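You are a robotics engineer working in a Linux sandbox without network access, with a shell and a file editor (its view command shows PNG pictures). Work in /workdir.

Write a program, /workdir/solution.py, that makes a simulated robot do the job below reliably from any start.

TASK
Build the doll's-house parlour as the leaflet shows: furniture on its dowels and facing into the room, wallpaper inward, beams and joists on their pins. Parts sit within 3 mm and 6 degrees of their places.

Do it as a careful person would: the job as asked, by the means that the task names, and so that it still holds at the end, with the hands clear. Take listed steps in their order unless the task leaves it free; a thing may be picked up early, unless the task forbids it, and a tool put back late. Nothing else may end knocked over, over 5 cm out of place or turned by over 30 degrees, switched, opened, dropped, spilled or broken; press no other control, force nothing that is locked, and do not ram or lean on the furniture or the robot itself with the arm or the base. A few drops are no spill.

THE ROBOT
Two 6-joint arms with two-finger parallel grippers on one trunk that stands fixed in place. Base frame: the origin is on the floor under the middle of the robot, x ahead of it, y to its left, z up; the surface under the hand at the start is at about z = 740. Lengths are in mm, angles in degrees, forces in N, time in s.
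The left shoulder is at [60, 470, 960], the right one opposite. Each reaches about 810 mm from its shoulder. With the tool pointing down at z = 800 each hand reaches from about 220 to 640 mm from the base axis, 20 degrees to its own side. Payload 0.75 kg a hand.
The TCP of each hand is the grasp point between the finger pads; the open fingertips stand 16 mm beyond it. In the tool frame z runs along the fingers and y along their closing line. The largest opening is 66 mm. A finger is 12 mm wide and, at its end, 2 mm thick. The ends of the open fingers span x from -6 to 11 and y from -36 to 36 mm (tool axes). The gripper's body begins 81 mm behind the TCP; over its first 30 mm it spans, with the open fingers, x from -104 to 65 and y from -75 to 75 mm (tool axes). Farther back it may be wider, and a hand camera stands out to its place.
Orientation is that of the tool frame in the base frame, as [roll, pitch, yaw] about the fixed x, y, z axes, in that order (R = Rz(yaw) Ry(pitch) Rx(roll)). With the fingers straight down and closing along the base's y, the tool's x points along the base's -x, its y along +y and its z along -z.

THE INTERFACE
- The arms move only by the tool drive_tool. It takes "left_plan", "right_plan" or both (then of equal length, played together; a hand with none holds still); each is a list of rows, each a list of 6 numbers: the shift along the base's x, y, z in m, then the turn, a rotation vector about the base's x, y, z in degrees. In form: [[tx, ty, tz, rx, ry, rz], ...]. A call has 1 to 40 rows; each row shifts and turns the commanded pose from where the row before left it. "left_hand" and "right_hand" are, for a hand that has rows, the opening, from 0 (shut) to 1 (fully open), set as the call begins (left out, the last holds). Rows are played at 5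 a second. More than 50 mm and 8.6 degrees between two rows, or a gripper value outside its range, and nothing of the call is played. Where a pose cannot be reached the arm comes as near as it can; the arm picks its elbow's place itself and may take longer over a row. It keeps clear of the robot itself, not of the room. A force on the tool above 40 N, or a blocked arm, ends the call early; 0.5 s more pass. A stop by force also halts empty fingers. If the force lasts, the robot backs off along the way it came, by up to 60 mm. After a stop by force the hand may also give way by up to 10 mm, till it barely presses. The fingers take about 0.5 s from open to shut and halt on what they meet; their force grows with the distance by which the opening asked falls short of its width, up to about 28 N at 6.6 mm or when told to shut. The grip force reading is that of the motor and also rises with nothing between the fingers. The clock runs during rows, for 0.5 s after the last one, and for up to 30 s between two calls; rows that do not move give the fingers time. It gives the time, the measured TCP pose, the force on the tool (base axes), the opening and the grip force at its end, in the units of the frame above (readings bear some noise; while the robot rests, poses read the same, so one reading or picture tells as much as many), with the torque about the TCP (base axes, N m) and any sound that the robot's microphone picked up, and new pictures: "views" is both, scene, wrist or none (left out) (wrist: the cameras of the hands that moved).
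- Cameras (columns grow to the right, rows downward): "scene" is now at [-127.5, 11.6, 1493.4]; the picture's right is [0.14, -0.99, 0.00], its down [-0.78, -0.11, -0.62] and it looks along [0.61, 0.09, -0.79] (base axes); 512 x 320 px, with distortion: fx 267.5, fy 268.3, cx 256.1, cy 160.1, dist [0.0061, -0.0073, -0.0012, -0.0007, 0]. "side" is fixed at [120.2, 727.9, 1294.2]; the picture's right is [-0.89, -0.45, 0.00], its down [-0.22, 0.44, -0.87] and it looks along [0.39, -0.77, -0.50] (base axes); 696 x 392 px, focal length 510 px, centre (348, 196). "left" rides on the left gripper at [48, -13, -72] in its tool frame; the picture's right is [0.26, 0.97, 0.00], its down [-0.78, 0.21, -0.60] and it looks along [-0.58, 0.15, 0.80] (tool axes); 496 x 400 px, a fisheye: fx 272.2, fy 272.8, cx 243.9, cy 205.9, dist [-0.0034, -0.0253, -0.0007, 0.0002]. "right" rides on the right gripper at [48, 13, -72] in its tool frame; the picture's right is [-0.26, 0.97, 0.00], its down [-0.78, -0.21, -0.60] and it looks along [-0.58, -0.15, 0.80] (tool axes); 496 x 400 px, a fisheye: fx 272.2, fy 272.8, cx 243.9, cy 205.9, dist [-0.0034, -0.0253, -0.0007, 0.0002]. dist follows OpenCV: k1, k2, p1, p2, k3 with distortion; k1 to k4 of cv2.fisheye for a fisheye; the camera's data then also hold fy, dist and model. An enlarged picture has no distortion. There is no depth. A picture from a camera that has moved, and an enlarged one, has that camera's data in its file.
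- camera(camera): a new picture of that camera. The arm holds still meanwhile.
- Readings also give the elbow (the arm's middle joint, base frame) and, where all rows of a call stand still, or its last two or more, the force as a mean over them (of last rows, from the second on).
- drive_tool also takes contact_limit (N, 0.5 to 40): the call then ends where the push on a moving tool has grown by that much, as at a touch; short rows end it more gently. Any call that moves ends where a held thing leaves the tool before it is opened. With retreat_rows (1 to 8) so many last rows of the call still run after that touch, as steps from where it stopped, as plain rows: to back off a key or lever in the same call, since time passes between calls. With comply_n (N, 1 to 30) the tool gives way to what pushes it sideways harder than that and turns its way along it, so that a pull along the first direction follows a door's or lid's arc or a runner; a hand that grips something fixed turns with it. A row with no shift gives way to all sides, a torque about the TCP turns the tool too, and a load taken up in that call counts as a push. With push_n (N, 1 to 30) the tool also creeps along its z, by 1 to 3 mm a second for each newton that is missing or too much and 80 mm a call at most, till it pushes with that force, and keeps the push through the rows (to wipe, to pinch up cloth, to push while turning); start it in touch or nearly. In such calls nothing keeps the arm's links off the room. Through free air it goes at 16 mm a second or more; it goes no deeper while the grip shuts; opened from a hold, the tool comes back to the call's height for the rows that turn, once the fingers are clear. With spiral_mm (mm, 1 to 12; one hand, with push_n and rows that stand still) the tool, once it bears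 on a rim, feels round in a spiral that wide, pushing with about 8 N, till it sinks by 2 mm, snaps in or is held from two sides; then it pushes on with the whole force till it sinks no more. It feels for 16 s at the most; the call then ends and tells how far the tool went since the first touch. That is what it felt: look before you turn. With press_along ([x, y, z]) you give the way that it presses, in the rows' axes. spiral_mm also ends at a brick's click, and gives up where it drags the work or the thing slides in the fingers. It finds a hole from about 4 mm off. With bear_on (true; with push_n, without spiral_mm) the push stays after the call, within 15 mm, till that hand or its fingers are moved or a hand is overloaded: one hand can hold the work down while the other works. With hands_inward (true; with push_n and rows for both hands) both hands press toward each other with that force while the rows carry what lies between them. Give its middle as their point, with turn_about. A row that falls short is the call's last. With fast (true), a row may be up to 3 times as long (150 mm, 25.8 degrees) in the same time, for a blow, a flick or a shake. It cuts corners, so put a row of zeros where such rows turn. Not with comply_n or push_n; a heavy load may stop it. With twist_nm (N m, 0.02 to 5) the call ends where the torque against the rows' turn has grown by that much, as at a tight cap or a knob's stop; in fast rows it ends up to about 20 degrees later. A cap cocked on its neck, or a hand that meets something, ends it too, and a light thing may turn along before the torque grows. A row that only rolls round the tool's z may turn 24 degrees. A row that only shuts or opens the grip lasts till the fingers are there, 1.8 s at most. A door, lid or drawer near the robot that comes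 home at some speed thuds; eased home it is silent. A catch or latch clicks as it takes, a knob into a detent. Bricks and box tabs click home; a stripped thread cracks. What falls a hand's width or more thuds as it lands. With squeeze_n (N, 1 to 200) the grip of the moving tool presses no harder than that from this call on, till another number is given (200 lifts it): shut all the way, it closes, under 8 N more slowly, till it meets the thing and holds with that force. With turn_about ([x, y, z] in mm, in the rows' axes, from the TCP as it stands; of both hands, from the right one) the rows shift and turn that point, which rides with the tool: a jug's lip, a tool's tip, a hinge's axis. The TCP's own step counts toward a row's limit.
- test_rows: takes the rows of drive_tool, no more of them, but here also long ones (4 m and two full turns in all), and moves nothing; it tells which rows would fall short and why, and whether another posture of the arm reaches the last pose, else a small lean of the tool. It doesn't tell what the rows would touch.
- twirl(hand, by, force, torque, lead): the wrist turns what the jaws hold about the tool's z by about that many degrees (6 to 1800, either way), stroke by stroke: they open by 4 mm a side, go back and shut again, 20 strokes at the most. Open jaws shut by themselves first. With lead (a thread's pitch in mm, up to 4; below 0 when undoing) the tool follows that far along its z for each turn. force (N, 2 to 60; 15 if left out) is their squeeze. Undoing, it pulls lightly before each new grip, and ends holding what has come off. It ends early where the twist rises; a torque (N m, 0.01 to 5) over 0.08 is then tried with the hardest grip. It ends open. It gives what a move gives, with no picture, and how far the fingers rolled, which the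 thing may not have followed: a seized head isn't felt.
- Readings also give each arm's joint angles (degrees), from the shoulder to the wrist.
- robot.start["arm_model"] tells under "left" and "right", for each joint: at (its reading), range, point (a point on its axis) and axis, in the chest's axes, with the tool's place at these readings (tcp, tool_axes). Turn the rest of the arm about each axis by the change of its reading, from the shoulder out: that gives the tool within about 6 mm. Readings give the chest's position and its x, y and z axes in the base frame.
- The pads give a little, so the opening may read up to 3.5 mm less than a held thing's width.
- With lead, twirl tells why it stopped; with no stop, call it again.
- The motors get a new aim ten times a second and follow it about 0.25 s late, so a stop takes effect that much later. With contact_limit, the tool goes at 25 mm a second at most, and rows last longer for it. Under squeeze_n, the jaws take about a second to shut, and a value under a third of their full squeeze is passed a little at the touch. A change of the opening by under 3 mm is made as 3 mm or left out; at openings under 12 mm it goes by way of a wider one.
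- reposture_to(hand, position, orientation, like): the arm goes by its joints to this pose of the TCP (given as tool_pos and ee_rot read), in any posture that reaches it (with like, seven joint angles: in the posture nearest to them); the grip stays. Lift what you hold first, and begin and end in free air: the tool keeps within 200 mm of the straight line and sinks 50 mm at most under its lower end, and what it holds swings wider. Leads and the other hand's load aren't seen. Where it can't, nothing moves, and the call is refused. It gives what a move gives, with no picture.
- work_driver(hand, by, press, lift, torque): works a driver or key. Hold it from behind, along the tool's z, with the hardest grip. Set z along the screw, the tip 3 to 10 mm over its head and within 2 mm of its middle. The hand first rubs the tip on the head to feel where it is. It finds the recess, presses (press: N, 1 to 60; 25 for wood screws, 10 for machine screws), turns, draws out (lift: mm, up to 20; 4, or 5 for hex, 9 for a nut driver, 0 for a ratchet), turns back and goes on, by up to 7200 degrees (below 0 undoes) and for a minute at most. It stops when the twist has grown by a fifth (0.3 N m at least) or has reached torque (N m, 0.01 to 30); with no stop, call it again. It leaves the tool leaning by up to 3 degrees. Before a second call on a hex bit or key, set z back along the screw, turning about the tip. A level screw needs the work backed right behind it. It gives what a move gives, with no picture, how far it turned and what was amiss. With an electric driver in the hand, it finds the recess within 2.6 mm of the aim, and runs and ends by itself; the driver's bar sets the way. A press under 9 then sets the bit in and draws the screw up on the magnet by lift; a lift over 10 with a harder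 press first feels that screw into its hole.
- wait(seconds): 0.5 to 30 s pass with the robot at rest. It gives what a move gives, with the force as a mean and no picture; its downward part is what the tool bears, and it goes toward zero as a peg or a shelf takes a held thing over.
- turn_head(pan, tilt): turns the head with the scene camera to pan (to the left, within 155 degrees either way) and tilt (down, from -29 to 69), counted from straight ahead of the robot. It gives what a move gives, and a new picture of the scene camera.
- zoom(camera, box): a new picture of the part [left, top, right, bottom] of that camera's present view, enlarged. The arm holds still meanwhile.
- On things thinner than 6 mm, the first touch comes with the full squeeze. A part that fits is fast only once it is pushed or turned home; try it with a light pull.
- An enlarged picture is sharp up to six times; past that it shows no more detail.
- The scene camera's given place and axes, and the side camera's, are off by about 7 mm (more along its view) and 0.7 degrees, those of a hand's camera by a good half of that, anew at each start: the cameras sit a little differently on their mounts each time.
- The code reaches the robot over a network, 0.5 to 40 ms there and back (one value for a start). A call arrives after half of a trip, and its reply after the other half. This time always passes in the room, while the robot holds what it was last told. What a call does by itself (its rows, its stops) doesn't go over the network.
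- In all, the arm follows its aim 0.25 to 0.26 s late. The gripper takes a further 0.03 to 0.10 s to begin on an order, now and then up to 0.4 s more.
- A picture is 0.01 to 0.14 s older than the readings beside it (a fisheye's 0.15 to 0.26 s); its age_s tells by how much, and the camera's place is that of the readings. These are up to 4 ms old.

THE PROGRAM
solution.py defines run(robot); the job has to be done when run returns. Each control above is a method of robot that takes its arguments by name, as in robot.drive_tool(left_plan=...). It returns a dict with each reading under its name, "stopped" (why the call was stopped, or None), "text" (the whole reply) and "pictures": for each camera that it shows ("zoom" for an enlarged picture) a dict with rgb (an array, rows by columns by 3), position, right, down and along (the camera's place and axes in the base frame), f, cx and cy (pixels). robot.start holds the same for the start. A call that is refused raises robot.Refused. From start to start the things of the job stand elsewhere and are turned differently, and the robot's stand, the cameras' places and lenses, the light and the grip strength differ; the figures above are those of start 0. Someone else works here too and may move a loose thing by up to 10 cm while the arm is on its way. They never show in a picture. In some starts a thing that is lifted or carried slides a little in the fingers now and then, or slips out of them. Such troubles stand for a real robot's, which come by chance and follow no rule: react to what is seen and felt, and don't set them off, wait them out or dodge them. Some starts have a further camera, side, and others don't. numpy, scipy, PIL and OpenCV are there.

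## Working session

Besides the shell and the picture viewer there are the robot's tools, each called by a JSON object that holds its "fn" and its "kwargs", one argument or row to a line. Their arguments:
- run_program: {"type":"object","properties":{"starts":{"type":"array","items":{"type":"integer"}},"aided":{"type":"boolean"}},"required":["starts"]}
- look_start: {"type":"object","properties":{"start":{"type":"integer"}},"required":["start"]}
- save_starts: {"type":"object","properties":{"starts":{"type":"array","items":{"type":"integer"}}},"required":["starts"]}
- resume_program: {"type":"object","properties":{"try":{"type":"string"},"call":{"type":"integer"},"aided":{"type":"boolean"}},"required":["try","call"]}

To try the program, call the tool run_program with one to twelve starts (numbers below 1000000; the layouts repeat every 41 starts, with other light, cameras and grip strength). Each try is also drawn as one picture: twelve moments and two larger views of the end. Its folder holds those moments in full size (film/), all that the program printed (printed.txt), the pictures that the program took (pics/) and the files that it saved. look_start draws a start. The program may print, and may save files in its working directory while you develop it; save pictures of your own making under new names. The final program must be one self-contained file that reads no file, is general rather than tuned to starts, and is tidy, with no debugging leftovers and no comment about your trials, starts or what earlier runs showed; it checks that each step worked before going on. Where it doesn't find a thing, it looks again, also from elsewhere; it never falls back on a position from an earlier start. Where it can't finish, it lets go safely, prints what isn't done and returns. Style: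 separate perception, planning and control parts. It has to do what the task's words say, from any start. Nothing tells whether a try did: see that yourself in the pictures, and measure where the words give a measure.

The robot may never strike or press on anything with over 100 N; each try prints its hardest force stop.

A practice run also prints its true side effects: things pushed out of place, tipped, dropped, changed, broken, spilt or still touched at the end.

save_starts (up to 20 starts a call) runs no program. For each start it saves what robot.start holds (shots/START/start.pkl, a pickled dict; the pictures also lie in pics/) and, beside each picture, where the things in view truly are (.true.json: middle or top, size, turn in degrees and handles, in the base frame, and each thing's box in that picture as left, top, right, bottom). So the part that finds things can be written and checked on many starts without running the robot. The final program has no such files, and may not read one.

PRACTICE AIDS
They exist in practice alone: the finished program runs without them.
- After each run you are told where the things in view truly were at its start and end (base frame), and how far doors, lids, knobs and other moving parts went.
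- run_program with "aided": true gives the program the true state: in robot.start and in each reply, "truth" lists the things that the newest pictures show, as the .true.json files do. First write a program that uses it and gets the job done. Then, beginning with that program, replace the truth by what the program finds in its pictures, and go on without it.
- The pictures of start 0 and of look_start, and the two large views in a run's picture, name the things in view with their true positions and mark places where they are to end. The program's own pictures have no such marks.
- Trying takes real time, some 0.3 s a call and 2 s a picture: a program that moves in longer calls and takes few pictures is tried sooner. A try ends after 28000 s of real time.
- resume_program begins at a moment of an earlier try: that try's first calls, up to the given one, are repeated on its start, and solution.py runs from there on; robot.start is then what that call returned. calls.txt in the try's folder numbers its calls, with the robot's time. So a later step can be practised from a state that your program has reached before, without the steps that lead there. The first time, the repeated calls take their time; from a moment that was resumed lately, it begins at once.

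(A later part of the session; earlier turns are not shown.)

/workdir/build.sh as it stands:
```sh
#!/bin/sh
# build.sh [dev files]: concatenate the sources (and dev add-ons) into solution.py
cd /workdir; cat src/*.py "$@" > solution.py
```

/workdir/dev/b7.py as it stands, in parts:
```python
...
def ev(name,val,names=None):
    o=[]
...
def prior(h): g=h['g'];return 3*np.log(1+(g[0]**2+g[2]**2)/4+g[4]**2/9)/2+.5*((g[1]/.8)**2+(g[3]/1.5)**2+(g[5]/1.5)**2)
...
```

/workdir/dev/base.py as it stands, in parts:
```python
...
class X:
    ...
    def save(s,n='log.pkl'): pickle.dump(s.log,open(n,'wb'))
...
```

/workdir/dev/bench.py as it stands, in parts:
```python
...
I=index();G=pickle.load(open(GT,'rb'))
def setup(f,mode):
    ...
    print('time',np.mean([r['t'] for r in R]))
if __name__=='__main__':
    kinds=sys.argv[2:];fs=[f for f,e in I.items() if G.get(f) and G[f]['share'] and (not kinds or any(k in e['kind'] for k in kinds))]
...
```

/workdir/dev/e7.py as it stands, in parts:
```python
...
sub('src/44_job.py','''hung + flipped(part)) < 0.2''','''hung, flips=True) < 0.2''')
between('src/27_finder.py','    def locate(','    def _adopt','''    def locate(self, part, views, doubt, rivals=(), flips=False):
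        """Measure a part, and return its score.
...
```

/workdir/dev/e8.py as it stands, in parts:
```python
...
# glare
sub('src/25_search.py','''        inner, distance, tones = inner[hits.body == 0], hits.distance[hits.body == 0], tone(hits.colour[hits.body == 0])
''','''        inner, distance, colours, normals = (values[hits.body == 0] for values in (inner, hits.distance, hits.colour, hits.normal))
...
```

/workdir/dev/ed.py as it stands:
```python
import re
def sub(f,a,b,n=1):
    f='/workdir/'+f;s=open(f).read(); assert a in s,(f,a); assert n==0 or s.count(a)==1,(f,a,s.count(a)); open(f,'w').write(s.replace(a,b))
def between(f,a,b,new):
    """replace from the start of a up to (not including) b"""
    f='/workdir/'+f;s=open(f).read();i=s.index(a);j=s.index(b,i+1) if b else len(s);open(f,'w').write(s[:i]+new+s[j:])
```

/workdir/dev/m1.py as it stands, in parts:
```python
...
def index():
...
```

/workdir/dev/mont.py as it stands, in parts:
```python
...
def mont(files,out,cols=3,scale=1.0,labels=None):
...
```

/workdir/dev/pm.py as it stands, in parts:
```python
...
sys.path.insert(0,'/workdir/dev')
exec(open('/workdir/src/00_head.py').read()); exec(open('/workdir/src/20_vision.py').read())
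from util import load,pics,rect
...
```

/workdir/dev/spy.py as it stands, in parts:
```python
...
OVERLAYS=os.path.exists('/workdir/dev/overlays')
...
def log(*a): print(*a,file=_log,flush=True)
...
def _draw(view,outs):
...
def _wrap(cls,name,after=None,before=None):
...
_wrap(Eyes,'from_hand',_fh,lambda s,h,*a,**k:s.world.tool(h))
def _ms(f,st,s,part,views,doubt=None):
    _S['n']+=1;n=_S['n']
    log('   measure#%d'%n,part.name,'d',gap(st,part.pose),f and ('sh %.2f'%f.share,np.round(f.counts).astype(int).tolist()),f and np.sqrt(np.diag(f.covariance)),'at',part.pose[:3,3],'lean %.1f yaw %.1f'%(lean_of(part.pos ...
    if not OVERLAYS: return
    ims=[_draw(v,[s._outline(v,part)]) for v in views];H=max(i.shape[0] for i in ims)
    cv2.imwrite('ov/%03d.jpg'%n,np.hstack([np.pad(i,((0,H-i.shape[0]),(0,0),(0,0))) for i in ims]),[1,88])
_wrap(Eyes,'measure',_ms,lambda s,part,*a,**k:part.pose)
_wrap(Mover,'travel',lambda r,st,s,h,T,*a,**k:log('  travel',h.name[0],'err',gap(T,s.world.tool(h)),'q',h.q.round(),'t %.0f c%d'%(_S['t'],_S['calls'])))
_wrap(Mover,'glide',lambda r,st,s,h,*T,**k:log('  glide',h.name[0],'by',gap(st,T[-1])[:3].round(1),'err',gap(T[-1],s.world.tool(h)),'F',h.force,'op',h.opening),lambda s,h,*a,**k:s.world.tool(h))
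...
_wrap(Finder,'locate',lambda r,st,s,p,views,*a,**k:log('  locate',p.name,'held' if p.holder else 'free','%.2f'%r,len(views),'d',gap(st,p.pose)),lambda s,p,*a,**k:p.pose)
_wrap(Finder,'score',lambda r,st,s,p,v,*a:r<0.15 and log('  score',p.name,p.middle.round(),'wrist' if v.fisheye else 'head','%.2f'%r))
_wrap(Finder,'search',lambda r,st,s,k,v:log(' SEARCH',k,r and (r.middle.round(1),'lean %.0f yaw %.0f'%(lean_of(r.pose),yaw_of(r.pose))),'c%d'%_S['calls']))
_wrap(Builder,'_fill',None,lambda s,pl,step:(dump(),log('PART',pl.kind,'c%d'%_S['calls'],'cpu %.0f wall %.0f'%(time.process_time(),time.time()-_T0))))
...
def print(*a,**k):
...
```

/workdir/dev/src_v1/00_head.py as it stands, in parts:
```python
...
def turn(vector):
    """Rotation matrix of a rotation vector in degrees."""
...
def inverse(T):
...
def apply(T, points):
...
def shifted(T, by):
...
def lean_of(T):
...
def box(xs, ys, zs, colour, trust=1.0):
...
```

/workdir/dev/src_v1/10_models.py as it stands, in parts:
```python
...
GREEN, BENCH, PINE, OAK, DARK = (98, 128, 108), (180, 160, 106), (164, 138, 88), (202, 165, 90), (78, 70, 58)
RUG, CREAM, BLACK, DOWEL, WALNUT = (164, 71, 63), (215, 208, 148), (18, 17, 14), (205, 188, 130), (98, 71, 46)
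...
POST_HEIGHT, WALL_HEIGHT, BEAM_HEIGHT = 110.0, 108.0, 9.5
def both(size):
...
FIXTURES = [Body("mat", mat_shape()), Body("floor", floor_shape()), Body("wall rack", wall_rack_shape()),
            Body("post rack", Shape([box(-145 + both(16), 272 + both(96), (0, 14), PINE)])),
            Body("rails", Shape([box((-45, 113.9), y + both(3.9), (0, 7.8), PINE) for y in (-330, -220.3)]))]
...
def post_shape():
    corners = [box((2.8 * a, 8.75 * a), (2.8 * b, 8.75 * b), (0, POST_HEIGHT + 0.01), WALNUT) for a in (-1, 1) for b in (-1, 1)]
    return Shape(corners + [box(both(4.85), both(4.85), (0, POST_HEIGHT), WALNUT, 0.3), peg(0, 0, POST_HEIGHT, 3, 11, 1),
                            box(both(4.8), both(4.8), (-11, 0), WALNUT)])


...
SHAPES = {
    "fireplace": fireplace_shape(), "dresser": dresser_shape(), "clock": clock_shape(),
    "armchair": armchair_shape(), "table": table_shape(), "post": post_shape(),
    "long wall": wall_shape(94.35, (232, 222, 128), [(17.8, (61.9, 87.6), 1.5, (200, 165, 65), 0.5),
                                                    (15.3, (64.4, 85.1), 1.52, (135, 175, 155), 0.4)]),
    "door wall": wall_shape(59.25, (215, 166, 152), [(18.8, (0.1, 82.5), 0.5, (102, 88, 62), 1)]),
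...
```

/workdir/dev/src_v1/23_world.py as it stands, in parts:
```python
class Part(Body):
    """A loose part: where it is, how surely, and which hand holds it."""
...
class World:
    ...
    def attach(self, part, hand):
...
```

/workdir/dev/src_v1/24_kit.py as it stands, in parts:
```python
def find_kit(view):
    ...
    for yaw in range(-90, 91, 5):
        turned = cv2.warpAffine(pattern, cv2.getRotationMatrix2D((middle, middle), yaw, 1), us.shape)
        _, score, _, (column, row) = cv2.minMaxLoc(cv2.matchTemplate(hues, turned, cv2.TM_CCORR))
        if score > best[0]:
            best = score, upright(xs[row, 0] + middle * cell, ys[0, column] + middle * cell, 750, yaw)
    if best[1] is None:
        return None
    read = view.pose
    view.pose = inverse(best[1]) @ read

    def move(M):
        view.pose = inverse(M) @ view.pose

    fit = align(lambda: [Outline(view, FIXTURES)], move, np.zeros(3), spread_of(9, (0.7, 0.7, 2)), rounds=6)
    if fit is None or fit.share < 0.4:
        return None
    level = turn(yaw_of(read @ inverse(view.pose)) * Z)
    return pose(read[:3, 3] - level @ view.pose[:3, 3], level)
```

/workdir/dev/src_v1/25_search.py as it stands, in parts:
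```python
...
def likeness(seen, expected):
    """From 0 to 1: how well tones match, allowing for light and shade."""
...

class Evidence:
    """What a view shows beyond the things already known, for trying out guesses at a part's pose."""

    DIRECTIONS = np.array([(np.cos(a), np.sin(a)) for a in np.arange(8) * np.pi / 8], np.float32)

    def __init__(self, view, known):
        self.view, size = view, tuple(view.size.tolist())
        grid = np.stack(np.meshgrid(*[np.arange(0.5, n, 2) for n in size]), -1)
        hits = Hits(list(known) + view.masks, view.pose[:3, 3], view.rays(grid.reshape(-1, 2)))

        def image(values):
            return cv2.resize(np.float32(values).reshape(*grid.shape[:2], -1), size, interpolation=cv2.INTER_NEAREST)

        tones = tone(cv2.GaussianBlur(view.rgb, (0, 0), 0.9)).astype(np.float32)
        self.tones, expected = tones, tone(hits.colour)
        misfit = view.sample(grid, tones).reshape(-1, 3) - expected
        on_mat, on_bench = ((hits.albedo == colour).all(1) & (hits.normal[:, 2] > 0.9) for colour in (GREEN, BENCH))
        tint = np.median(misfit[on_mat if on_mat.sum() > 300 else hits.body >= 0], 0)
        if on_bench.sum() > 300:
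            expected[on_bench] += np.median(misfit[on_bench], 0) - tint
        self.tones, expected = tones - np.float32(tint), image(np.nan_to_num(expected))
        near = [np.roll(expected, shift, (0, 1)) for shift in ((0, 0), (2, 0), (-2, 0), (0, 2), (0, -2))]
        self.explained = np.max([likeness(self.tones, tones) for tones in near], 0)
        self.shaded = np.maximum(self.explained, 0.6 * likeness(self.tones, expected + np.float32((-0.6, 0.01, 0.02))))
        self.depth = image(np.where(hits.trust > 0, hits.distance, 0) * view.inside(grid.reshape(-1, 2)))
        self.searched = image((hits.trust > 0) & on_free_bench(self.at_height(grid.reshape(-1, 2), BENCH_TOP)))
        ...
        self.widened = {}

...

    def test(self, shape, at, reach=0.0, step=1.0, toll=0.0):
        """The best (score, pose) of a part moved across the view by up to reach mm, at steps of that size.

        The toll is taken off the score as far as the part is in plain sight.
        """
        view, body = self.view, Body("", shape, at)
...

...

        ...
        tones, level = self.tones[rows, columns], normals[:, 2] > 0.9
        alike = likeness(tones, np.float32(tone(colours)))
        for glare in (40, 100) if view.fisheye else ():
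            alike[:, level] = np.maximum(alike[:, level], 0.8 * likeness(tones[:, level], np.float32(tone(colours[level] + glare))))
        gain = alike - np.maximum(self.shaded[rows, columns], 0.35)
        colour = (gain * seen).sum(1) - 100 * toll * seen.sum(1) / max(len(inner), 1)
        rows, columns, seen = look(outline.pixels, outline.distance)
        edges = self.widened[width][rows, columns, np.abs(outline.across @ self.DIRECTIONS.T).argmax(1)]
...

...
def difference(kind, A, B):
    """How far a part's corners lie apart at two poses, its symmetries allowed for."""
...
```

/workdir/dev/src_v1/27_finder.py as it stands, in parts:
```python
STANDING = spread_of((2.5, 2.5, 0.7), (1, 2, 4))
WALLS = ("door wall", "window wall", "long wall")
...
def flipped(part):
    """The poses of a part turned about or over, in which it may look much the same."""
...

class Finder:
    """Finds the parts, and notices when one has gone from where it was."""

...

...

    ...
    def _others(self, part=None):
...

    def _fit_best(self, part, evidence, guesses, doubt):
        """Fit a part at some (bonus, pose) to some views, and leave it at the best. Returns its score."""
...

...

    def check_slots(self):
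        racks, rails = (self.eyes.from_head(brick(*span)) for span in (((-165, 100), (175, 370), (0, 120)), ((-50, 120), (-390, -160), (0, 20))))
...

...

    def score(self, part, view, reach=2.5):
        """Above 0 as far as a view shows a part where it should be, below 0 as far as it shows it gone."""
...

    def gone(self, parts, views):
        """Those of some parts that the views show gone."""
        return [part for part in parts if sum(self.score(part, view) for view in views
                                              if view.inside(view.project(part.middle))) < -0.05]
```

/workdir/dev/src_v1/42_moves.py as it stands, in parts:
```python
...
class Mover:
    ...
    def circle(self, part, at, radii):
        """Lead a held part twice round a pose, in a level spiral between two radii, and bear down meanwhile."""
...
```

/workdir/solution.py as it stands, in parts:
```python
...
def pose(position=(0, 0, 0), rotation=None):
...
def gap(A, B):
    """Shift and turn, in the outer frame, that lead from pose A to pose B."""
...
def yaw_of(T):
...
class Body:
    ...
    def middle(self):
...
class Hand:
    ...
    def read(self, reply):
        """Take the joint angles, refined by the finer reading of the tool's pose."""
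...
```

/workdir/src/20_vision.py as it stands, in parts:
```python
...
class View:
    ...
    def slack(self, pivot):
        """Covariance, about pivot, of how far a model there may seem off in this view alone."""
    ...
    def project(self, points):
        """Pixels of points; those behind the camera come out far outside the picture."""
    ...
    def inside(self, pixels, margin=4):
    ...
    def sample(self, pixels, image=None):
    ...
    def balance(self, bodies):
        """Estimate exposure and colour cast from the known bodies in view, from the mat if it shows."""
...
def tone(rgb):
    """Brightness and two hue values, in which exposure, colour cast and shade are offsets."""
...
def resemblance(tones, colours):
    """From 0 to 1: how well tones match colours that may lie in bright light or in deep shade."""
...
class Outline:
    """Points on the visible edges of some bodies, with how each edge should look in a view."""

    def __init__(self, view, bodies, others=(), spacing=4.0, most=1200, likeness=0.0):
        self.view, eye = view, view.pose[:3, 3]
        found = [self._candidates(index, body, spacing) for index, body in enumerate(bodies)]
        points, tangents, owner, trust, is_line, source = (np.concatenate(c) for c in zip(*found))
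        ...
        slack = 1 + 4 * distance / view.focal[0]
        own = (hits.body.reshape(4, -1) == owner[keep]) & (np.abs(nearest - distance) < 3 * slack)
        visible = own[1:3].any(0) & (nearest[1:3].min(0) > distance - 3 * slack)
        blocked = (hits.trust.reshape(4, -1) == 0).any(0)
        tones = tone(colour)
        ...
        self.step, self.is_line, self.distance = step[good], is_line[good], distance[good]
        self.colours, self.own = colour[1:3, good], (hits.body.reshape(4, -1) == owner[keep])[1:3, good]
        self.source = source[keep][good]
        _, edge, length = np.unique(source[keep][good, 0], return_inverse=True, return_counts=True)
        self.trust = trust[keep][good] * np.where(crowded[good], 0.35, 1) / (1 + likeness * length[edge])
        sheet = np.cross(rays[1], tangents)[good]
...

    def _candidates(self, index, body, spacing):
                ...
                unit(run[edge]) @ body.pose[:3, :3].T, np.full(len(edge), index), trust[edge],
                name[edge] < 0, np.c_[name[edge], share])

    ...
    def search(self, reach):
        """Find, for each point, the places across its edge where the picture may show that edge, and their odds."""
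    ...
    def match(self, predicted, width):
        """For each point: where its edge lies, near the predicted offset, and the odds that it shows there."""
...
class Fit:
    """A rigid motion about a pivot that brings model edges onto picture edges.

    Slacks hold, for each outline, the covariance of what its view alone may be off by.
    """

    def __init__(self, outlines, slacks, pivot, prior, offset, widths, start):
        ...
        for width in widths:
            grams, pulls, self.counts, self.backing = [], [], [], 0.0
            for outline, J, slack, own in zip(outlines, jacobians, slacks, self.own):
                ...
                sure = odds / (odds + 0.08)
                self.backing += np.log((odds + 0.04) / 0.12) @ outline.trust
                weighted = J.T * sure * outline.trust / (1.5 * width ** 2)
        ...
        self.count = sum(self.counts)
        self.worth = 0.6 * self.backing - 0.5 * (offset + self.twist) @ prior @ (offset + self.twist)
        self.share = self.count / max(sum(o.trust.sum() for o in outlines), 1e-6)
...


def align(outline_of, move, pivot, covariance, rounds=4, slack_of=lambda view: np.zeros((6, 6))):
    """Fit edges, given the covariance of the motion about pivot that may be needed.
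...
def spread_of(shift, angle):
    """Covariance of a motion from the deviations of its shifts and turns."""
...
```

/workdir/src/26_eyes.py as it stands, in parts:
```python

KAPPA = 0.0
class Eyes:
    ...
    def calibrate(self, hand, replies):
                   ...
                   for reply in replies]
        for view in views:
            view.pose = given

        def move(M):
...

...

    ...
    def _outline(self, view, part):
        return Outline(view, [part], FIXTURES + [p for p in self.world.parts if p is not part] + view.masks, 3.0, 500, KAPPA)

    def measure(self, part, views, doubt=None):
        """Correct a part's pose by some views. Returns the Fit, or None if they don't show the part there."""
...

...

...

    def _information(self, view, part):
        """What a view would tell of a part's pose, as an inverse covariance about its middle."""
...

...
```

```bash
cd /workdir/dev; cat > m8.py <<'E'
from bench import *
ims=[]
for s,n in ((55,74),(66,76),(55,127),(52,92)):
    f='/workdir/runs/027_start%d/rec/%03d.pkl'%(s,n);d,B,p,views,true=setup(f,0);v=views[0];p.pose=true
    o=B.eyes._outline(v,p).search(5);pl,su=o.match(np.zeros(len(o)),2.5)
    c=v.project(apply(true,(0,0,85)));k=5;M=np.array([[k,0,245-k*c[0]],[0,k,450-k*c[1]]])
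    im=cv2.warpAffine((255*(v.rgb[...,::-1].clip(0,255)/255)**.5).astype(np.uint8),M,(490,900),flags=cv2.INTER_CUBIC)
    for q,a,x,w in list(zip(o.pixels,o.across,pl,su))[::2]:
        cv2.circle(im,tuple(np.rint((M@np.r_[q,1])*4).astype(int)),5,(255,200,0),-1,cv2.LINE_AA,2)
        if w>.08: cv2.circle(im,tuple(np.rint((M@np.r_[q+a*x,1])*4).astype(int)),5,(0,255,0),-1,cv2.LINE_AA,2)
    ims.append(im)
mont(ims,'/workdir/v/a.png',4,1)
E
python3 m8.py
```

```text
(no output)
```

View /workdir/v/a.png

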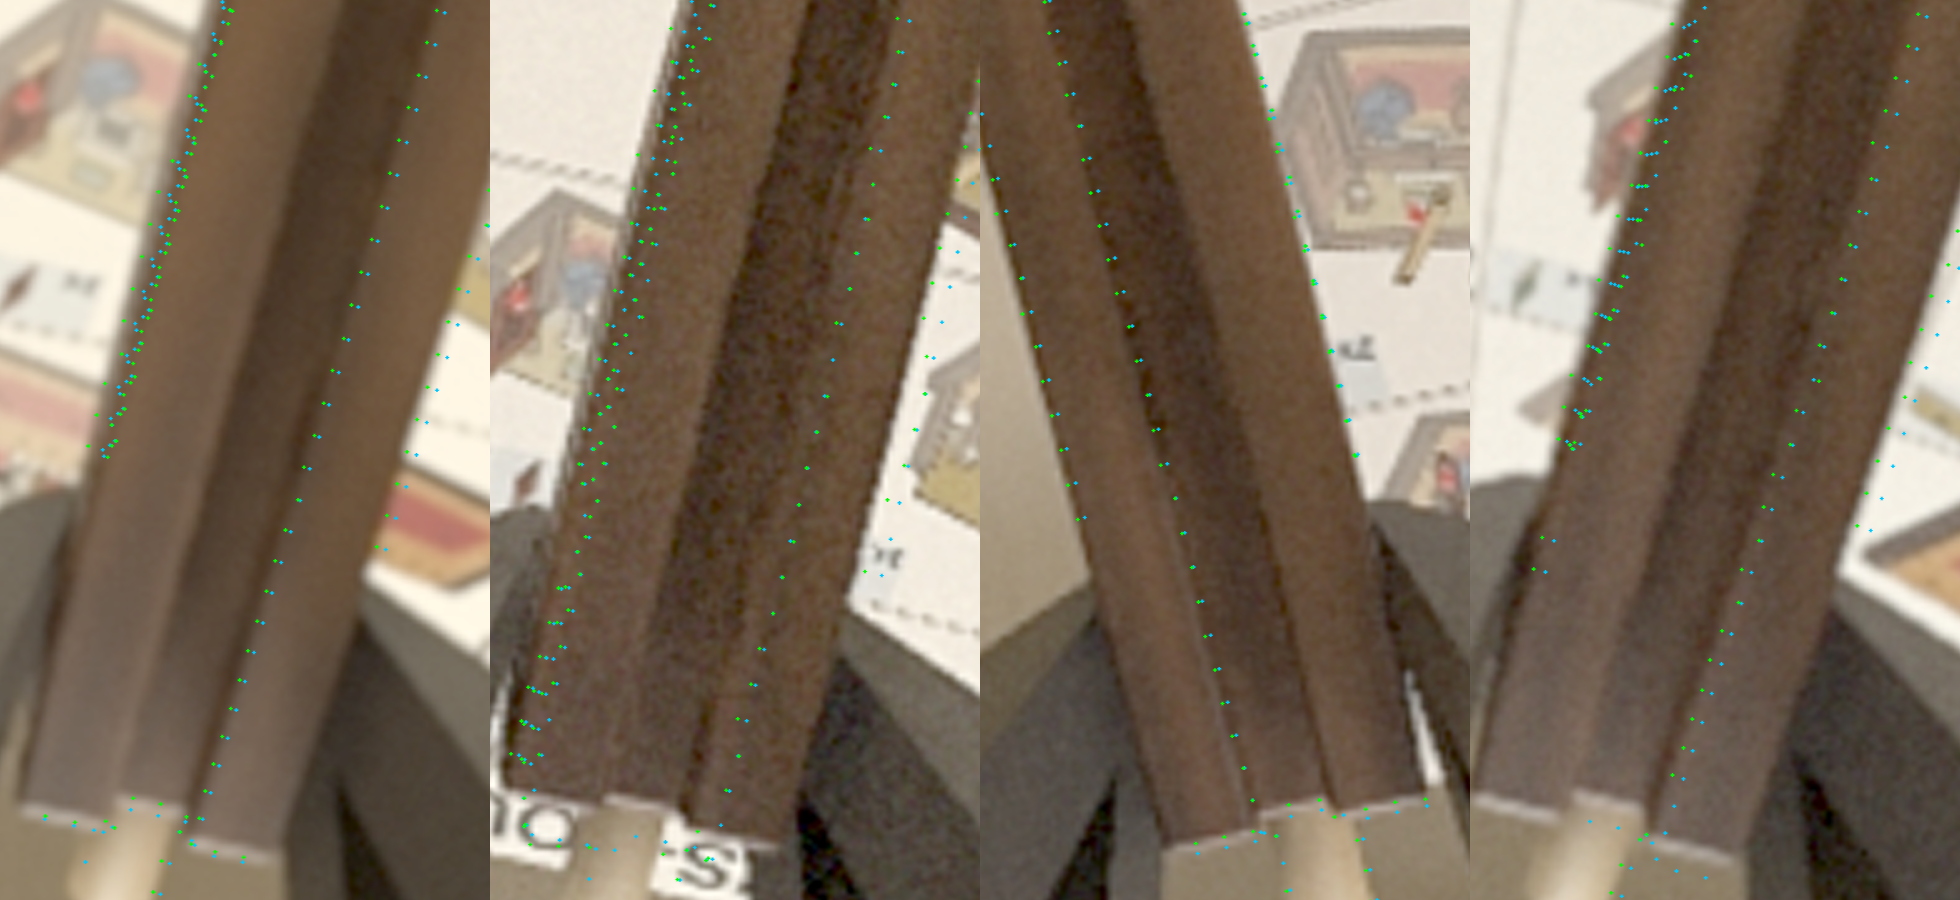

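```bash
cd /workdir/dev; python3 - <<'E'
from ed import *
sub('src/10_models.py',"box(both(4.85), both(4.85), (0, POST_HEIGHT), WALNUT, 0.3)","box(both(4.85), both(4.85), (0, POST_HEIGHT), (68, 48, 31), 0.3)")
f='src/20_vision.py'
sub(f,'''        own = (hits.body.reshape(4, -1) == owner[keep]) & (np.abs(nearest - distance) < 3 * slack)
        visible = own[1:3].any(0) & (nearest[1:3].min(0) > distance - 3 * slack)
''','''        own = hits.body.reshape(4, -1) == owner[keep]
        visible = (own & (np.abs(nearest - distance) < 3 * slack))[1:3].any(0) & (nearest[1:3].min(0) > distance - 3 * slack)
        visible &= own.all(0) | ~own[1:3].all(0)
''')
sub(f,"(hits.body.reshape(4, -1) == owner[keep])[1:3, good]","own[1:3, good]")
sub('src/26_eyes.py',"KAPPA = 0.0","KAPPA = 0.04")
E
time OMP_NUM_THREADS=1 python3 b6.py k4; cat >> b7.py <<'E'
for b in (2,4,8,14):
  ev('worth+tight%d'%b,lambda h:h['worth']+b*(h['name']=='tight'))
  ev(' -prior',lambda h:h['worth']+b*(h['name']=='tight')-prior(h)*.5)
  ev(' -prior+reg',lambda h:h['worth']+b*(h['name']=='tight')-prior(h)*.5+10*h['region'])
ev('no mid',lambda h:h['worth']+4*(h['name']=='tight')-prior(h)*.5,['tight','broad','r0','r1','r2','r3','r4'])
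ev('no mid r3 r4',lambda h:h['worth']+4*(h['name']=='tight')-prior(h)*.5,['tight','broad','r0','r1','r2'])
E
python3 b7.py k4 "()" .25
```

```text
146 {'tight': np.float64(0.09), 'mid': np.float64(0.1), 'broad': np.float64(0.11), 'r0': np.float64(0.13)}
oracle                       med 0.86 p75 1.5 p90 2.0 >3: 3 >4.5: 0 >8: 0 | med 0.87 p75 1.6 p90 2.5 >3: 9 >4.5: 2 >8: 0
true                         med 0.84 p75 1.5 p90 2.2 >3: 3 >4.5: 0 >8: 0 | med 0.82 p75 1.4 p90 2.2 >3: 3 >4.5: 0 >8: 0
tight                        med 1.00 p75 1.6 p90 2.3 >3: 6 >4.5: 0 >8: 0 | med 8.77 p75 15.1 p90 20.9 >3:117 >4.5:104 >8:80
mid                          med 1.03 p75 1.9 p90 2.6 >3:11 >4.5: 2 >8: 0 | med 2.13 p75 6.2 p90 11.9 >3:59 >4.5:47 >8:25
broad                        med 1.10 p75 1.9 p90 2.9 >3:13 >4.5: 3 >8: 0 | med 1.29 p75 2.6 p90 5.4 >3:31 >4.5:20 >8:11
test                         med 1.03 p75 1.8 p90 2.8 >3:12 >4.5: 3 >8: 0 | med 1.18 p75 2.2 p90 4.0 >3:24 >4.5:11 >8: 2
backing                      med 1.06 p75 2.1 p90 3.2 >3:17 >4.5: 5 >8: 0 | med 1.05 p75 2.0 p90 3.3 >3:18 >4.5: 5 >8: 0
worth                        med 1.06 p75 2.0 p90 3.0 >3:15 >4.5: 5 >8: 0 | med 1.03 p75 1.9 p90 3.3 >3:18 >4.5: 4 >8: 0
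worth+tight2                 med 1.03 p75 2.0 p90 2.9 >3:14 >4.5: 3 >8: 0 | med 1.03 p75 1.9 p90 3.3 >3:18 >4.5: 4 >8: 0
 -prior                      med 1.01 p75 2.0 p90 2.9 >3:14 >4.5: 3 >8: 0 | med 1.03 p75 1.9 p90 3.3 >3:18 >4.5: 4 >8: 0
 -prior+reg                  med 1.01 p75 2.0 p90 2.9 >3:14 >4.5: 3 >8: 0 | med 1.03 p75 1.9 p90 3.3 >3:18 >4.5: 4 >8: 0
worth+tight4                 med 1.01 p75 1.9 p90 2.9 >3:14 >4.5: 3 >8: 0 | med 1.03 p75 1.9 p90 3.3 >3:18 >4.5: 4 >8: 0
 -prior                      med 1.01 p75 1.9 p90 2.8 >3:14 >4.5: 3 >8: 0 | med 1.03 p75 1.9 p90 3.3 >3:18 >4.5: 4 >8: 0
 -prior+reg                  med 1.01 p75 1.9 p90 2.8 >3:14 >4.5: 3 >8: 0 | med 1.03 p75 1.9 p90 3.3 >3:18 >4.5: 4 >8: 0
worth+tight8                 med 1.02 p75 1.8 p90 2.8 >3:13 >4.5: 2 >8: 0 | med 1.05 p75 1.9 p90 3.3 >3:18 >4.5: 4 >8: 0
 -prior                      med 1.02 p75 1.8 p90 2.7 >3:13 >4.5: 2 >8: 0 | med 1.06 p75 2.0 p90 3.3 >3:18 >4.5: 4 >8: 0
 -prior+reg                  med 1.02 p75 1.8 p90 2.7 >3:13 >4.5: 2 >8: 0 | med 1.05 p75 1.9 p90 3.3 >3:18 >4.5: 4 >8: 0
worth+tight14                med 1.01 p75 1.7 p90 2.6 >3:10 >4.5: 1 >8: 0 | med 1.10 p75 2.0 p90 3.4 >3:19 >4.5: 4 >8: 0
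 -prior                      med 1.01 p75 1.7 p90 2.6 >3:10 >4.5: 1 >8: 0 | med 1.10 p75 2.0 p90 3.4 >3:19 >4.5: 4 >8: 0
 -prior+reg                  med 1.01 p75 1.7 p90 2.6 >3:10 >4.5: 1 >8: 0 | med 1.10 p75 2.0 p90 3.4 >3:19 >4.5: 4 >8: 0
no mid                       med 1.01 p75 1.9 p90 3.0 >3:15 >4.5: 3 >8: 0 | med 1.03 p75 1.9 p90 3.3 >3:18 >4.5: 4 >8: 0
no mid r3 r4                 med 1.01 p75 1.8 p90 3.0 >3:15 >4.5: 3 >8: 0 | med 1.03 p75 2.0 p90 3.3 >3:17 >4.5: 5 >8: 1
real	3m28.902s
user	6m51.733s
sys	0m0.643s
```

```bash
cd /workdir/dev; cat > b8.py <<'E'
# presence: scores at the true pose and at displaced ones
from bench import *
import lib
def pres(f):
    e=I[f];d,B,p,views=rec(e['run'],e['start'],e['n']);true=G[f]['pose'];rng=np.random.default_rng(e['n']);out=[]
    for v in views:
        ev=Evidence(v,B.finder._others(p))
        for k in range(3):
            a=rng.uniform(0,360);by=turn(a*Z)[0]*(rng.uniform(25,60) if k else 1)
            if k and difference(p.name,true,shifted(true,by))>0 and p.name in('beam','joist')+WALLS: by=true[:3,1]*np.linalg.norm(by)*rng.choice([-1,1])
            p.pose=shifted(true,by)
            if not v.inside(v.project(p.middle)): continue
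            o=B.eyes._outline(v,p);s=[]
            for mode in (0,1):
                lib.MODE=mode;s.append(ev.test(p.shape,p.pose,2.5,1.2,.15)[0])
            fit=B.eyes.measure(p,[v],spread_of(1,1)) if 0 else align(lambda:[B.eyes._outline(v,p)],lambda M:setattr(p,'pose',M@p.pose),p.middle,spread_of(1,1))
            out.append((k>0,v.fisheye,bool(p.holder),list(SHAPES).index(p.name),len(o),*s,fit.backing if fit else 0,fit.share if fit else 0,o.trust.sum(),e['start'],e['n']))
    return out
if __name__=='__main__':
    fs=[f for f,e in I.items() if G.get(f) and G[f]['share']];fs=[f for k,f in enumerate(fs) if not I[f]['held'] or k%4==0]
    with Pool(2) as P: R=np.array(sum(P.map(pres,fs,4),[]),float)
    np.save('b8.npy',R)
    for name,m in (('head',R[:,1]==0),('wrist',R[:,1]==1)):
        m=m&(R[:,4]>40)
        for j,n in ((5,'old'),(6,'new'),(7,'backing'),(8,'share')):
            print(name,n,'there',np.percentile(R[m&(R[:,0]==0),j],[0,1,5,25,50]),'gone',np.percentile(R[m&(R[:,0]==1),j],[50,75,90,95,99]))
E
python3 - <<'E'
from ed import *
sub('src/25_search.py','''        alike = likeness(tones, np.float32(tone(colours)))
''','''        alike = likeness(tones, np.float32(tone(colours)))
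        if MODE: alike = np.maximum(alike, 0.8 * resemblance(tones, np.float32(colours)))
''')
sub('src/25_search.py',"class Evidence:","MODE=0\nclass Evidence:")
E
time OMP_NUM_THREADS=1 python3 b8.py
```

```text
head old there [0.03 0.05 0.11 0.35 0.58] gone [-0.31 -0.12  0.01  0.12  0.33]
head new there [0.04 0.06 0.12 0.36 0.6 ] gone [-0.3  -0.11  0.04  0.14  0.34]
head backing there [ 28.95  30.46  49.18 111.82 162.12] gone [-56.03 -34.64 -15.73  -2.    79.96]
head share there [0.6  0.61 0.66 0.77 0.83] gone [0.15 0.21 0.29 0.34 0.6 ]
wrist old there [-0.52 -0.08  0.1   0.28  0.49] gone [-0.3  -0.1   0.05  0.2   0.56]
wrist new there [-0.52 -0.05  0.11  0.29  0.52] gone [-0.29 -0.1   0.06  0.24  0.62]
wrist backing there [-28.85  33.92  62.73 112.52 148.73] gone [-66.09 -41.86 -18.55   1.25  49.79]
wrist share there [0.29 0.5  0.56 0.67 0.74] gone [0.14 0.2  0.28 0.34 0.53]
real	0m57.545s
user	1m52.124s
sys	0m0.611s
```

```bash
cd /workdir/dev; python3 - <<'E'
from ed import *
sub('src/25_search.py','''        if MODE: alike = np.maximum(alike, 0.8 * resemblance(tones, np.float32(colours)))
''','')
sub('src/25_search.py',"MODE=0\n","")
E
cat s8.py; cat truth.py; ls worlds | head -3; ls ../pics | head
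```

```text
from sv import *
for s in map(int,sys.argv[1:]):
    d,w,e,views=offline_eyes(s);T=truth_parts(d['scene']['truth']);F=Finder(w,e);t=time.time()
    F.check_slots();t1=time.time()-t;F.find_missing(F.overview());out=[]
    for p in w.parts:
        tp=min((q for q in T if q.name==p.name),key=lambda q:np.linalg.norm(q.middle-p.middle));er=np.linalg.norm(p.middle-tp.middle)
        if er>1.6 or abs(lean_of(p.pose)-tp.tilt)>2.5: out.append('%s e%.1f l%.0f'%(p.name,er,lean_of(p.pose)-tp.tilt))
    print(s,F.missing(),out,'%.1f %.1f'%(t1,time.time()-t),flush=True)
    pickle.dump([(p.name,p.pose) for p in w.parts],open('/workdir/dev/worlds/%d.pkl'%s,'wb'))
import json,glob,pickle,sys
def things(s):
    out={}
    for f in glob.glob(f'/workdir/shots/{s}/pics/*.true.json'):
        for t in json.load(open(f))['things']:
            out[(t['name'],tuple(t['centre']))]=t
    return sorted(out.values(),key=lambda t:(t['name'],t['centre']))
if __name__=='__main__':
    for s in range(int(sys.argv[1]),int(sys.argv[2])):
        d=pickle.load(open(f'/workdir/shots/{s}/start.pkl','rb'))
        print('==',s,list(d['pictures']),d['left_tool_pos'],d['right_tool_pos'],d['head pan, tilt'],d['pictures']['scene']['position'],d['chest position'])
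        for t in things(s):
            print('   ',t['name'],t['centre'],t['size'],t['yaw'],t['tilt'],t['foot_top_z'],{k:v for k,v in t.items() if k not in('name','centre','size','yaw','tilt','foot_top_z','box')} or '')
1.pkl
11.pkl
14.pkl
```

```bash
cd /workdir/dev; python3 - <<'E'
from ed import *
f='src/20_vision.py'
sub(f,"spacing=4.0, most=1200, likeness=0.0):","spacing=4.0, most=1200, sameness=0.0):")
sub(f,"/ (1 + likeness * length[edge])","/ (1 + sameness * length[edge])")
sub(f,'''    """Points on the visible edges of some bodies, with how each edge should look in a view."""
''','''    """Points on the visible edges of some bodies, with how each edge should look in a view.

    Sameness is how far the points of one edge err together, and so count for less.
    """
''')
sub(f,'''        self.source = source[keep][good]
        _, edge, length = np.unique(source[keep][good, 0], return_inverse=True, return_counts=True)
''','''        _, edge, length = np.unique(source[keep][good], return_inverse=True, return_counts=True)
''')
sub(f,"name[edge] < 0, np.c_[name[edge], share])","name[edge] < 0, name[edge])")
sub(f,"self.counts, self.backing = [], [], [], 0.0","self.counts, backing = [], [], [], 0.0")
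sub(f,"self.backing += np.log((odds + 0.04) / 0.12) @ outline.trust","backing += np.log((odds + 0.04) / 0.15) @ outline.trust")
sub(f,'''        self.worth = 0.6 * self.backing - 0.5''','''        self.backing = backing
        self.worth = 0.6 * backing - 0.5''')
sub(f,'''    Slacks hold, for each outline, the covariance of what its view alone may be off by.
''','''    Slacks hold, for each outline, the covariance of what its view alone may be off by. Backing is
    above 0 as far as the pictures show the edges there, and below 0 as far as they don't.
''')
f='src/26_eyes.py'
sub(f,"KAPPA = 0.04\n","")
sub(f,"3.0, 500, KAPPA)","3.0, 500, 0.04)")
between(f,"    def measure(self","    def _information(",'''    def try_fit(self, part, views, doubt):
        """Fit a part to some views, without changing it. Returns the pose, and the Fit unless the part is hidden."""
        before, pivot = part.pose, part.middle

        def move(M):
            part.pose = M @ part.pose

        fit = align(lambda: [self._outline(view, part) for view in views], move, pivot, doubt,
                    slack_of=lambda view: view.slack(pivot))
        after, part.pose = part.pose, before
        return after, fit

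''')
f='src/27_finder.py'
between(f,"    def _fit_best(","    def check_slots(",'''    def _fit_best(self, part, views, guesses):
        """Fit a part at some (bonus, pose, doubt), and leave it at the best if the views back that. Returns its Fit."""
        before, fitted = part.pose, []
        for bonus, part.pose, doubt in guesses:
            at, fit = self.eyes.try_fit(part, views, doubt)
            if fit:
                fitted.append((bonus + fit.worth, at, fit))
        _, at, fit = max(fitted, key=lambda entry: entry[0], default=(0, before, None))
        part.pose = at if fit and fit.backing > 4 else before
        if part.holder:
            self.world.attach(part, part.holder)
        return fit

    def locate(self, part, views, doubt, rivals=(), flips=False):
        """Measure a part. Returns the share of its edges that show, or None if it is hidden.

        Some rivals, as (pose, doubt), are tried too, and so is the part turned about or over,
        if flips are asked for and one of them looks likelier.
        """
        guesses = [(12, part.pose, doubt)] + [(0, *rival) for rival in rivals]
        if flips:
            evidence, poses = [Evidence(view, self._others(part)) for view in views], [part.pose] + flipped(part)
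            scores = [sum(e.test(part.shape, at, 3, 1.4)[0] for e in evidence) for at in poses]
            guesses += [(0, at, STANDING) for score, at in zip(scores, poses) if score > scores[0] + 0.15]
        fit = self._fit_best(part, views, guesses)
        return fit.share if fit and abs(fit.backing) > 4 else None

    def _adopt(self, evidence, kind, poses):
        """Take a part into the world at the best of some poses, if the picture backs it well enough."""
        part = Part(kind, poses[0], STANDING)
        guesses = [(WEIGHT * (evidence.test(part.shape, at, 2, 1)[0] - 0.2 * (lean_of(at) > 25)), at, STANDING) for at in poses]
        fit = self._fit_best(part, [evidence.view], guesses)
        if not fit or fit.backing < 8 or evidence.test(part.shape, part.pose)[0] < self.LIKELY:
            return None
        self.world.parts.append(part)
        return part

''')
sub(f,"class Finder:","WEIGHT=40\nclass Finder:")
between(f,"    def score(self",None,'''    def gone(self, parts, views):
        """Those of some parts that the views show gone from where they were."""
        fits = [self.eyes.try_fit(part, views, part.doubt / 3)[1] for part in parts]
        return [part for part, fit in zip(parts, fits) if fit and fit.backing < -3]
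''')
sub('src/25_search.py','''    def test(self, shape, at, reach=0.0, step=1.0, toll=0.0):
        """The best (score, pose) of a part moved across the view by up to reach mm, at steps of that size.

        The toll is taken off the score as far as the part is in plain sight.
        """''','''    def test(self, shape, at, reach=0.0, step=1.0):
        """The best (score, pose) of a part moved across the view by up to reach mm, at steps of that size."""''')
sub('src/25_search.py',"        colour = (gain * seen).sum(1) - 100 * toll * seen.sum(1) / max(len(inner), 1)\n","        colour = (gain * seen).sum(1)\n")
between('src/25_search.py',"        misfit = view.sample(grid, tones)","        near = [np.roll",'''        misfit = view.sample(grid, tones).reshape(-1, 3) - expected
        on_bench = (hits.albedo == BENCH).all(1) & (hits.normal[:, 2] > 0.9)
        if on_bench.sum() > 300:
            expected[on_bench] += np.median(misfit[on_bench], 0) - view.tint
        self.tones, expected = tones - np.float32(view.tint), image(np.nan_to_num(expected))
''')
sub('src/25_search.py',"        self.tones, expected = tones, tone(hits.colour)\n","        expected = tone(hits.colour)\n")
E
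cat sv.py; ls worlds; grep -n "tint\|balance" ../src/*.py | cut -c1-140
```

```text
from lib import *
class FakeLink:
    def __init__(s,d): s.d=d;s.n=0
def survey_data(s):
    d=pickle.load(open(glob.glob(f'/workdir/runs/02[2-9]_start{s}/survey.pkl')[0],'rb'))
    v=View(d['scene']['pictures']['scene']);K=find_kit(v);hands=[FakeHand(n) for n in SIDES]
    for h in hands: h.q=np.delete(np.array(d['scene'][h.name+'_joint angles'],float),2)
    w=World(K,hands);e=Eyes(None,w,v);views=[]
    for z in d['zooms']:
        u=View(z['pictures']['zoom']);u.pose=v.pose@inverse(v.read_pose)@u.read_pose;u.masks=[m for h in hands for m in w.arm_masks(h)];u.doubt=v.doubt;views.append(u)
    return d,w,e,views
def truth_parts(truth):
    w=min((t for t in truth if 'post' in t['name']),key=lambda t:t['centre'][1]);O=np.array([w['centre'][0]+145,w['centre'][1]-194,750.]);out=[]
    for t in truth:
        k=next(v for n,v in KINDS.items() if n in t['name']);R=turn(t['yaw']*Z)
        out.append(Part(k,pose(np.array(t['centre'])-O-R@SHAPES[k].middle,R),spread_of((2.5,2.5,.7),(1,2.5,4))));out[-1].tilt=t.get('tilt',0)
    return out
def offline_eyes(s):
    d,w,e,views=survey_data(s)
    def fh(points,border=12):
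        points=np.array(points,float);c=e.head_view.project(points).mean(0);span=np.ptp(e.head_view.project(points),axis=0).max()
        def cost(v):
            px=v.project(points);return (~v.inside(px,-15)).mean()*3+np.linalg.norm(px.mean(0)-v.size/2)/300-v.focal[0]/1500
        v=copy.copy(min(views,key=cost));e._settle(v,e.head_view.doubt,w.parts+v.masks);return v
    e.from_head=fh
    return d,w,e,views
1.pkl
11.pkl
14.pkl
17.pkl
2.pkl
25.pkl
28.pkl
3.pkl
7.pkl
8.pkl
../src/20_vision.py:21:        self.doubt, self.masks, self.tint = np.zeros((6, 6)), [], np.zeros(3)
../src/20_vision.py:71:    def balance(self, bodies):
../src/20_vision.py:78:                self.tint = np.median((tone(self.sample(grid)).reshape(-1, 3) - tone(hits.colour))[chosen], 0)
../src/20_vision.py:197:        tones = tone(gaussian_filter1d(rgb, 1.0, axis=1)) - self.view.tint
../src/25_search.py:84:            expected[on_bench] += np.median(misfit[on_bench], 0) - view.tint
../src/25_search.py:85:        self.tones, expected = tones - np.float32(view.tint), image(np.nan_to_num(expected))
../src/26_eyes.py:32:        view.balance([*FIXTURES, *others, *carried])
```

```bash
cd /workdir/dev; python3 - <<'E'
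from ed import *
sub('src/23_world.py',"    view.pose = inverse(best[1]) @ read\n","    view.pose = inverse(best[1]) @ read\n    view.balance(FIXTURES)\n")
sub('src/26_eyes.py','''        for view in views:
            view.pose = given
''','''        for view, pair in zip(views, fingers):
            view.pose = given
            view.balance(pair)
''')
sub('dev/sv.py',"u.doubt=v.doubt;","u.doubt=v.doubt;u.balance(FIXTURES+u.masks);")
sub('dev/sv.py','''f'/workdir/runs/02[2-9]_start{s}/survey.pkl')[0]''','''f'/workdir/runs/02[2-9]_start{s}/survey.pkl')[0]''')
E
ls ../runs/*/survey.pkl; ls worlds -la | head -3; grep -rn "survey" *.py | grep dump | cut -c1-200
```

```text
total 48
drwxr-xr-x 2 agent agent 4096 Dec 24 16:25 .
drwxr-xr-x 4 agent agent 4096 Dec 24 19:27 ..
x5.py:15:    pickle.dump(out,open('survey.pkl','wb'))Traceback (most recent call last):
  File "<stdin>", line 2, in <module>
  File "/workdir/dev/ed.py", line 3, in sub
    f='/workdir/'+f;s=open(f).read(); assert a in s,(f,a); assert n==0 or s.count(a)==1,(f,a,s.count(a)); open(f,'w').write(s.replace(a,b))
                                             ^^^^^^
AssertionError: ('/workdir/src/23_world.py', '    view.pose = inverse(best[1]) @ read\n')
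ls: cannot access '../runs/*/survey.pkl': No such file or directory
```

```bash
cd /workdir/dev; python3 - <<'E'
from ed import *
sub('src/24_kit.py',"    view.pose = inverse(best[1]) @ read\n","    view.pose = inverse(best[1]) @ read\n    view.balance(FIXTURES)\n")
sub('src/26_eyes.py','''        for view in views:
            view.pose = given
''','''        for view, pair in zip(views, fingers):
            view.pose = given
            view.balance(pair)
''')
sub('dev/sv.py',"u.doubt=v.doubt;","u.doubt=v.doubt;u.balance(FIXTURES+u.masks);")
E
cat x5.py; find /workdir -name "survey*" | head; df -h /workdir | tail -1; du -sh ../runs/* | tail -14; ls ../runs/026_start0 ../runs/027_start42
```

```text
def run(robot):
    link=Link(robot);hands=[Hand(link,n) for n in SIDES]
    for h in hands: link.listeners.append(h.read)
    for h in hands: h.swing_to(backward(h.side,rest_pose(h.side)))
    link.call('wait',seconds=2)
    r=link.call('turn_head',pan=0,tilt=46);v=View(r['pictures']['scene']);K=find_kit(v)
    w=World(K,hands);e=Eyes(link,w,v);out={'scene':r,'zooms':[]}
    link.listeners.clear()
    def z(pts):
        e.from_head(np.array(pts,float));out['zooms'].append(_S['last'])
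    for ys in ((-650,-100),(-270,270),(100,650)): z(brick((-240,150),ys,(0,60)))
    for p in truth_parts(r['truth']):
        if p.name in('fireplace','dresser','clock','armchair','table'): z(p.middle+np.array(brick(both(40),both(40),both(30))))
    z(brick((-50,120),(-390,-160),(0,20)));z(brick((-165,100),(175,370),(0,120)))
    pickle.dump(out,open('survey.pkl','wb'))
/dev/vda        252G  7.5G   74G  10% /
86M	../runs/023_start0
431M	../runs/023_start24
394M	../runs/026_start0
202M	../runs/026_start14
414M	../runs/026_start2
427M	../runs/026_start3
348M	../runs/026_start7
374M	../runs/026_start9
13M	../runs/027_start42
681M	../runs/027_start49
656M	../runs/027_start52
614M	../runs/027_start55
13M	../runs/027_start58
359M	../runs/027_start66
../runs/026_start0:
calls.txt
film
film.png
log.txt
ov
pics
printed.txt
solution.py
st

../runs/027_start42:
calls.txt
film
film.png
log.txt
ov
pics
printed.txt
rec
solution.py
st
```

```bash
cd /workdir; ./build.sh dev/spy.py dev/x5.py; python3 - <<'E'
import re
s=open('/workdir/dev/spy.py').read()
s=s.replace("_wrap(Eyes,'measure',_ms,lambda s,part,*a,**k:part.pose)\n","")
s=s.replace("_wrap(Finder,'score',lambda r,st,s,p,v,*a:r<0.15 and log('  score',p.name,p.middle.round(),'wrist' if v.fisheye else 'head','%.2f'%r))\n","_wrap(Finder,'gone',lambda r,st,s,ps,v:r and log('  GONE',[(p.name,p.middle.round()) for p in r]))\n")
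i=s.index("def _ms(");j=s.index("_wrap(Mover,'travel'")
s=s[:i]+'''def _ms(f,st,s,part,views,guesses):
    _S['n']+=1;n=_S['n']
    log('   fit#%d'%n,part.name,'held' if part.holder else 'free','d',gap(st,part.pose).round(1),f and ('sh %.2f b%.0f'%(f.share,f.backing),np.round(f.counts).astype(int).tolist()),'at',part.pose[:3,3].round(1),'lean %.1f yaw %.1f'%(lean_of(part.pose),yaw_of(part.pose)),globals().get('tdesc',lambda p:'')(part))
    if not OVERLAYS: return
    ims=[_draw(v,[s.eyes._outline(v,part)]) for v in views];H=max(i.shape[0] for i in ims)
    cv2.imwrite('ov/%03d.jpg'%n,np.hstack([np.pad(i,((0,H-i.shape[0]),(0,0),(0,0))) for i in ims]),[1,88])
_wrap(Finder,'_fit_best',_ms,lambda s,part,*a,**k:part.pose)
'''+s[j:]
s=re.sub(r"_wrap\(Finder,'locate'.*\n","",s)
open('/workdir/dev/spy.py','w').write(s)
E
./build.sh dev/spy.py dev/x5.py; python3 -c "import ast;ast.parse(open('solution.py').read())"
```

```text
(no output)
```

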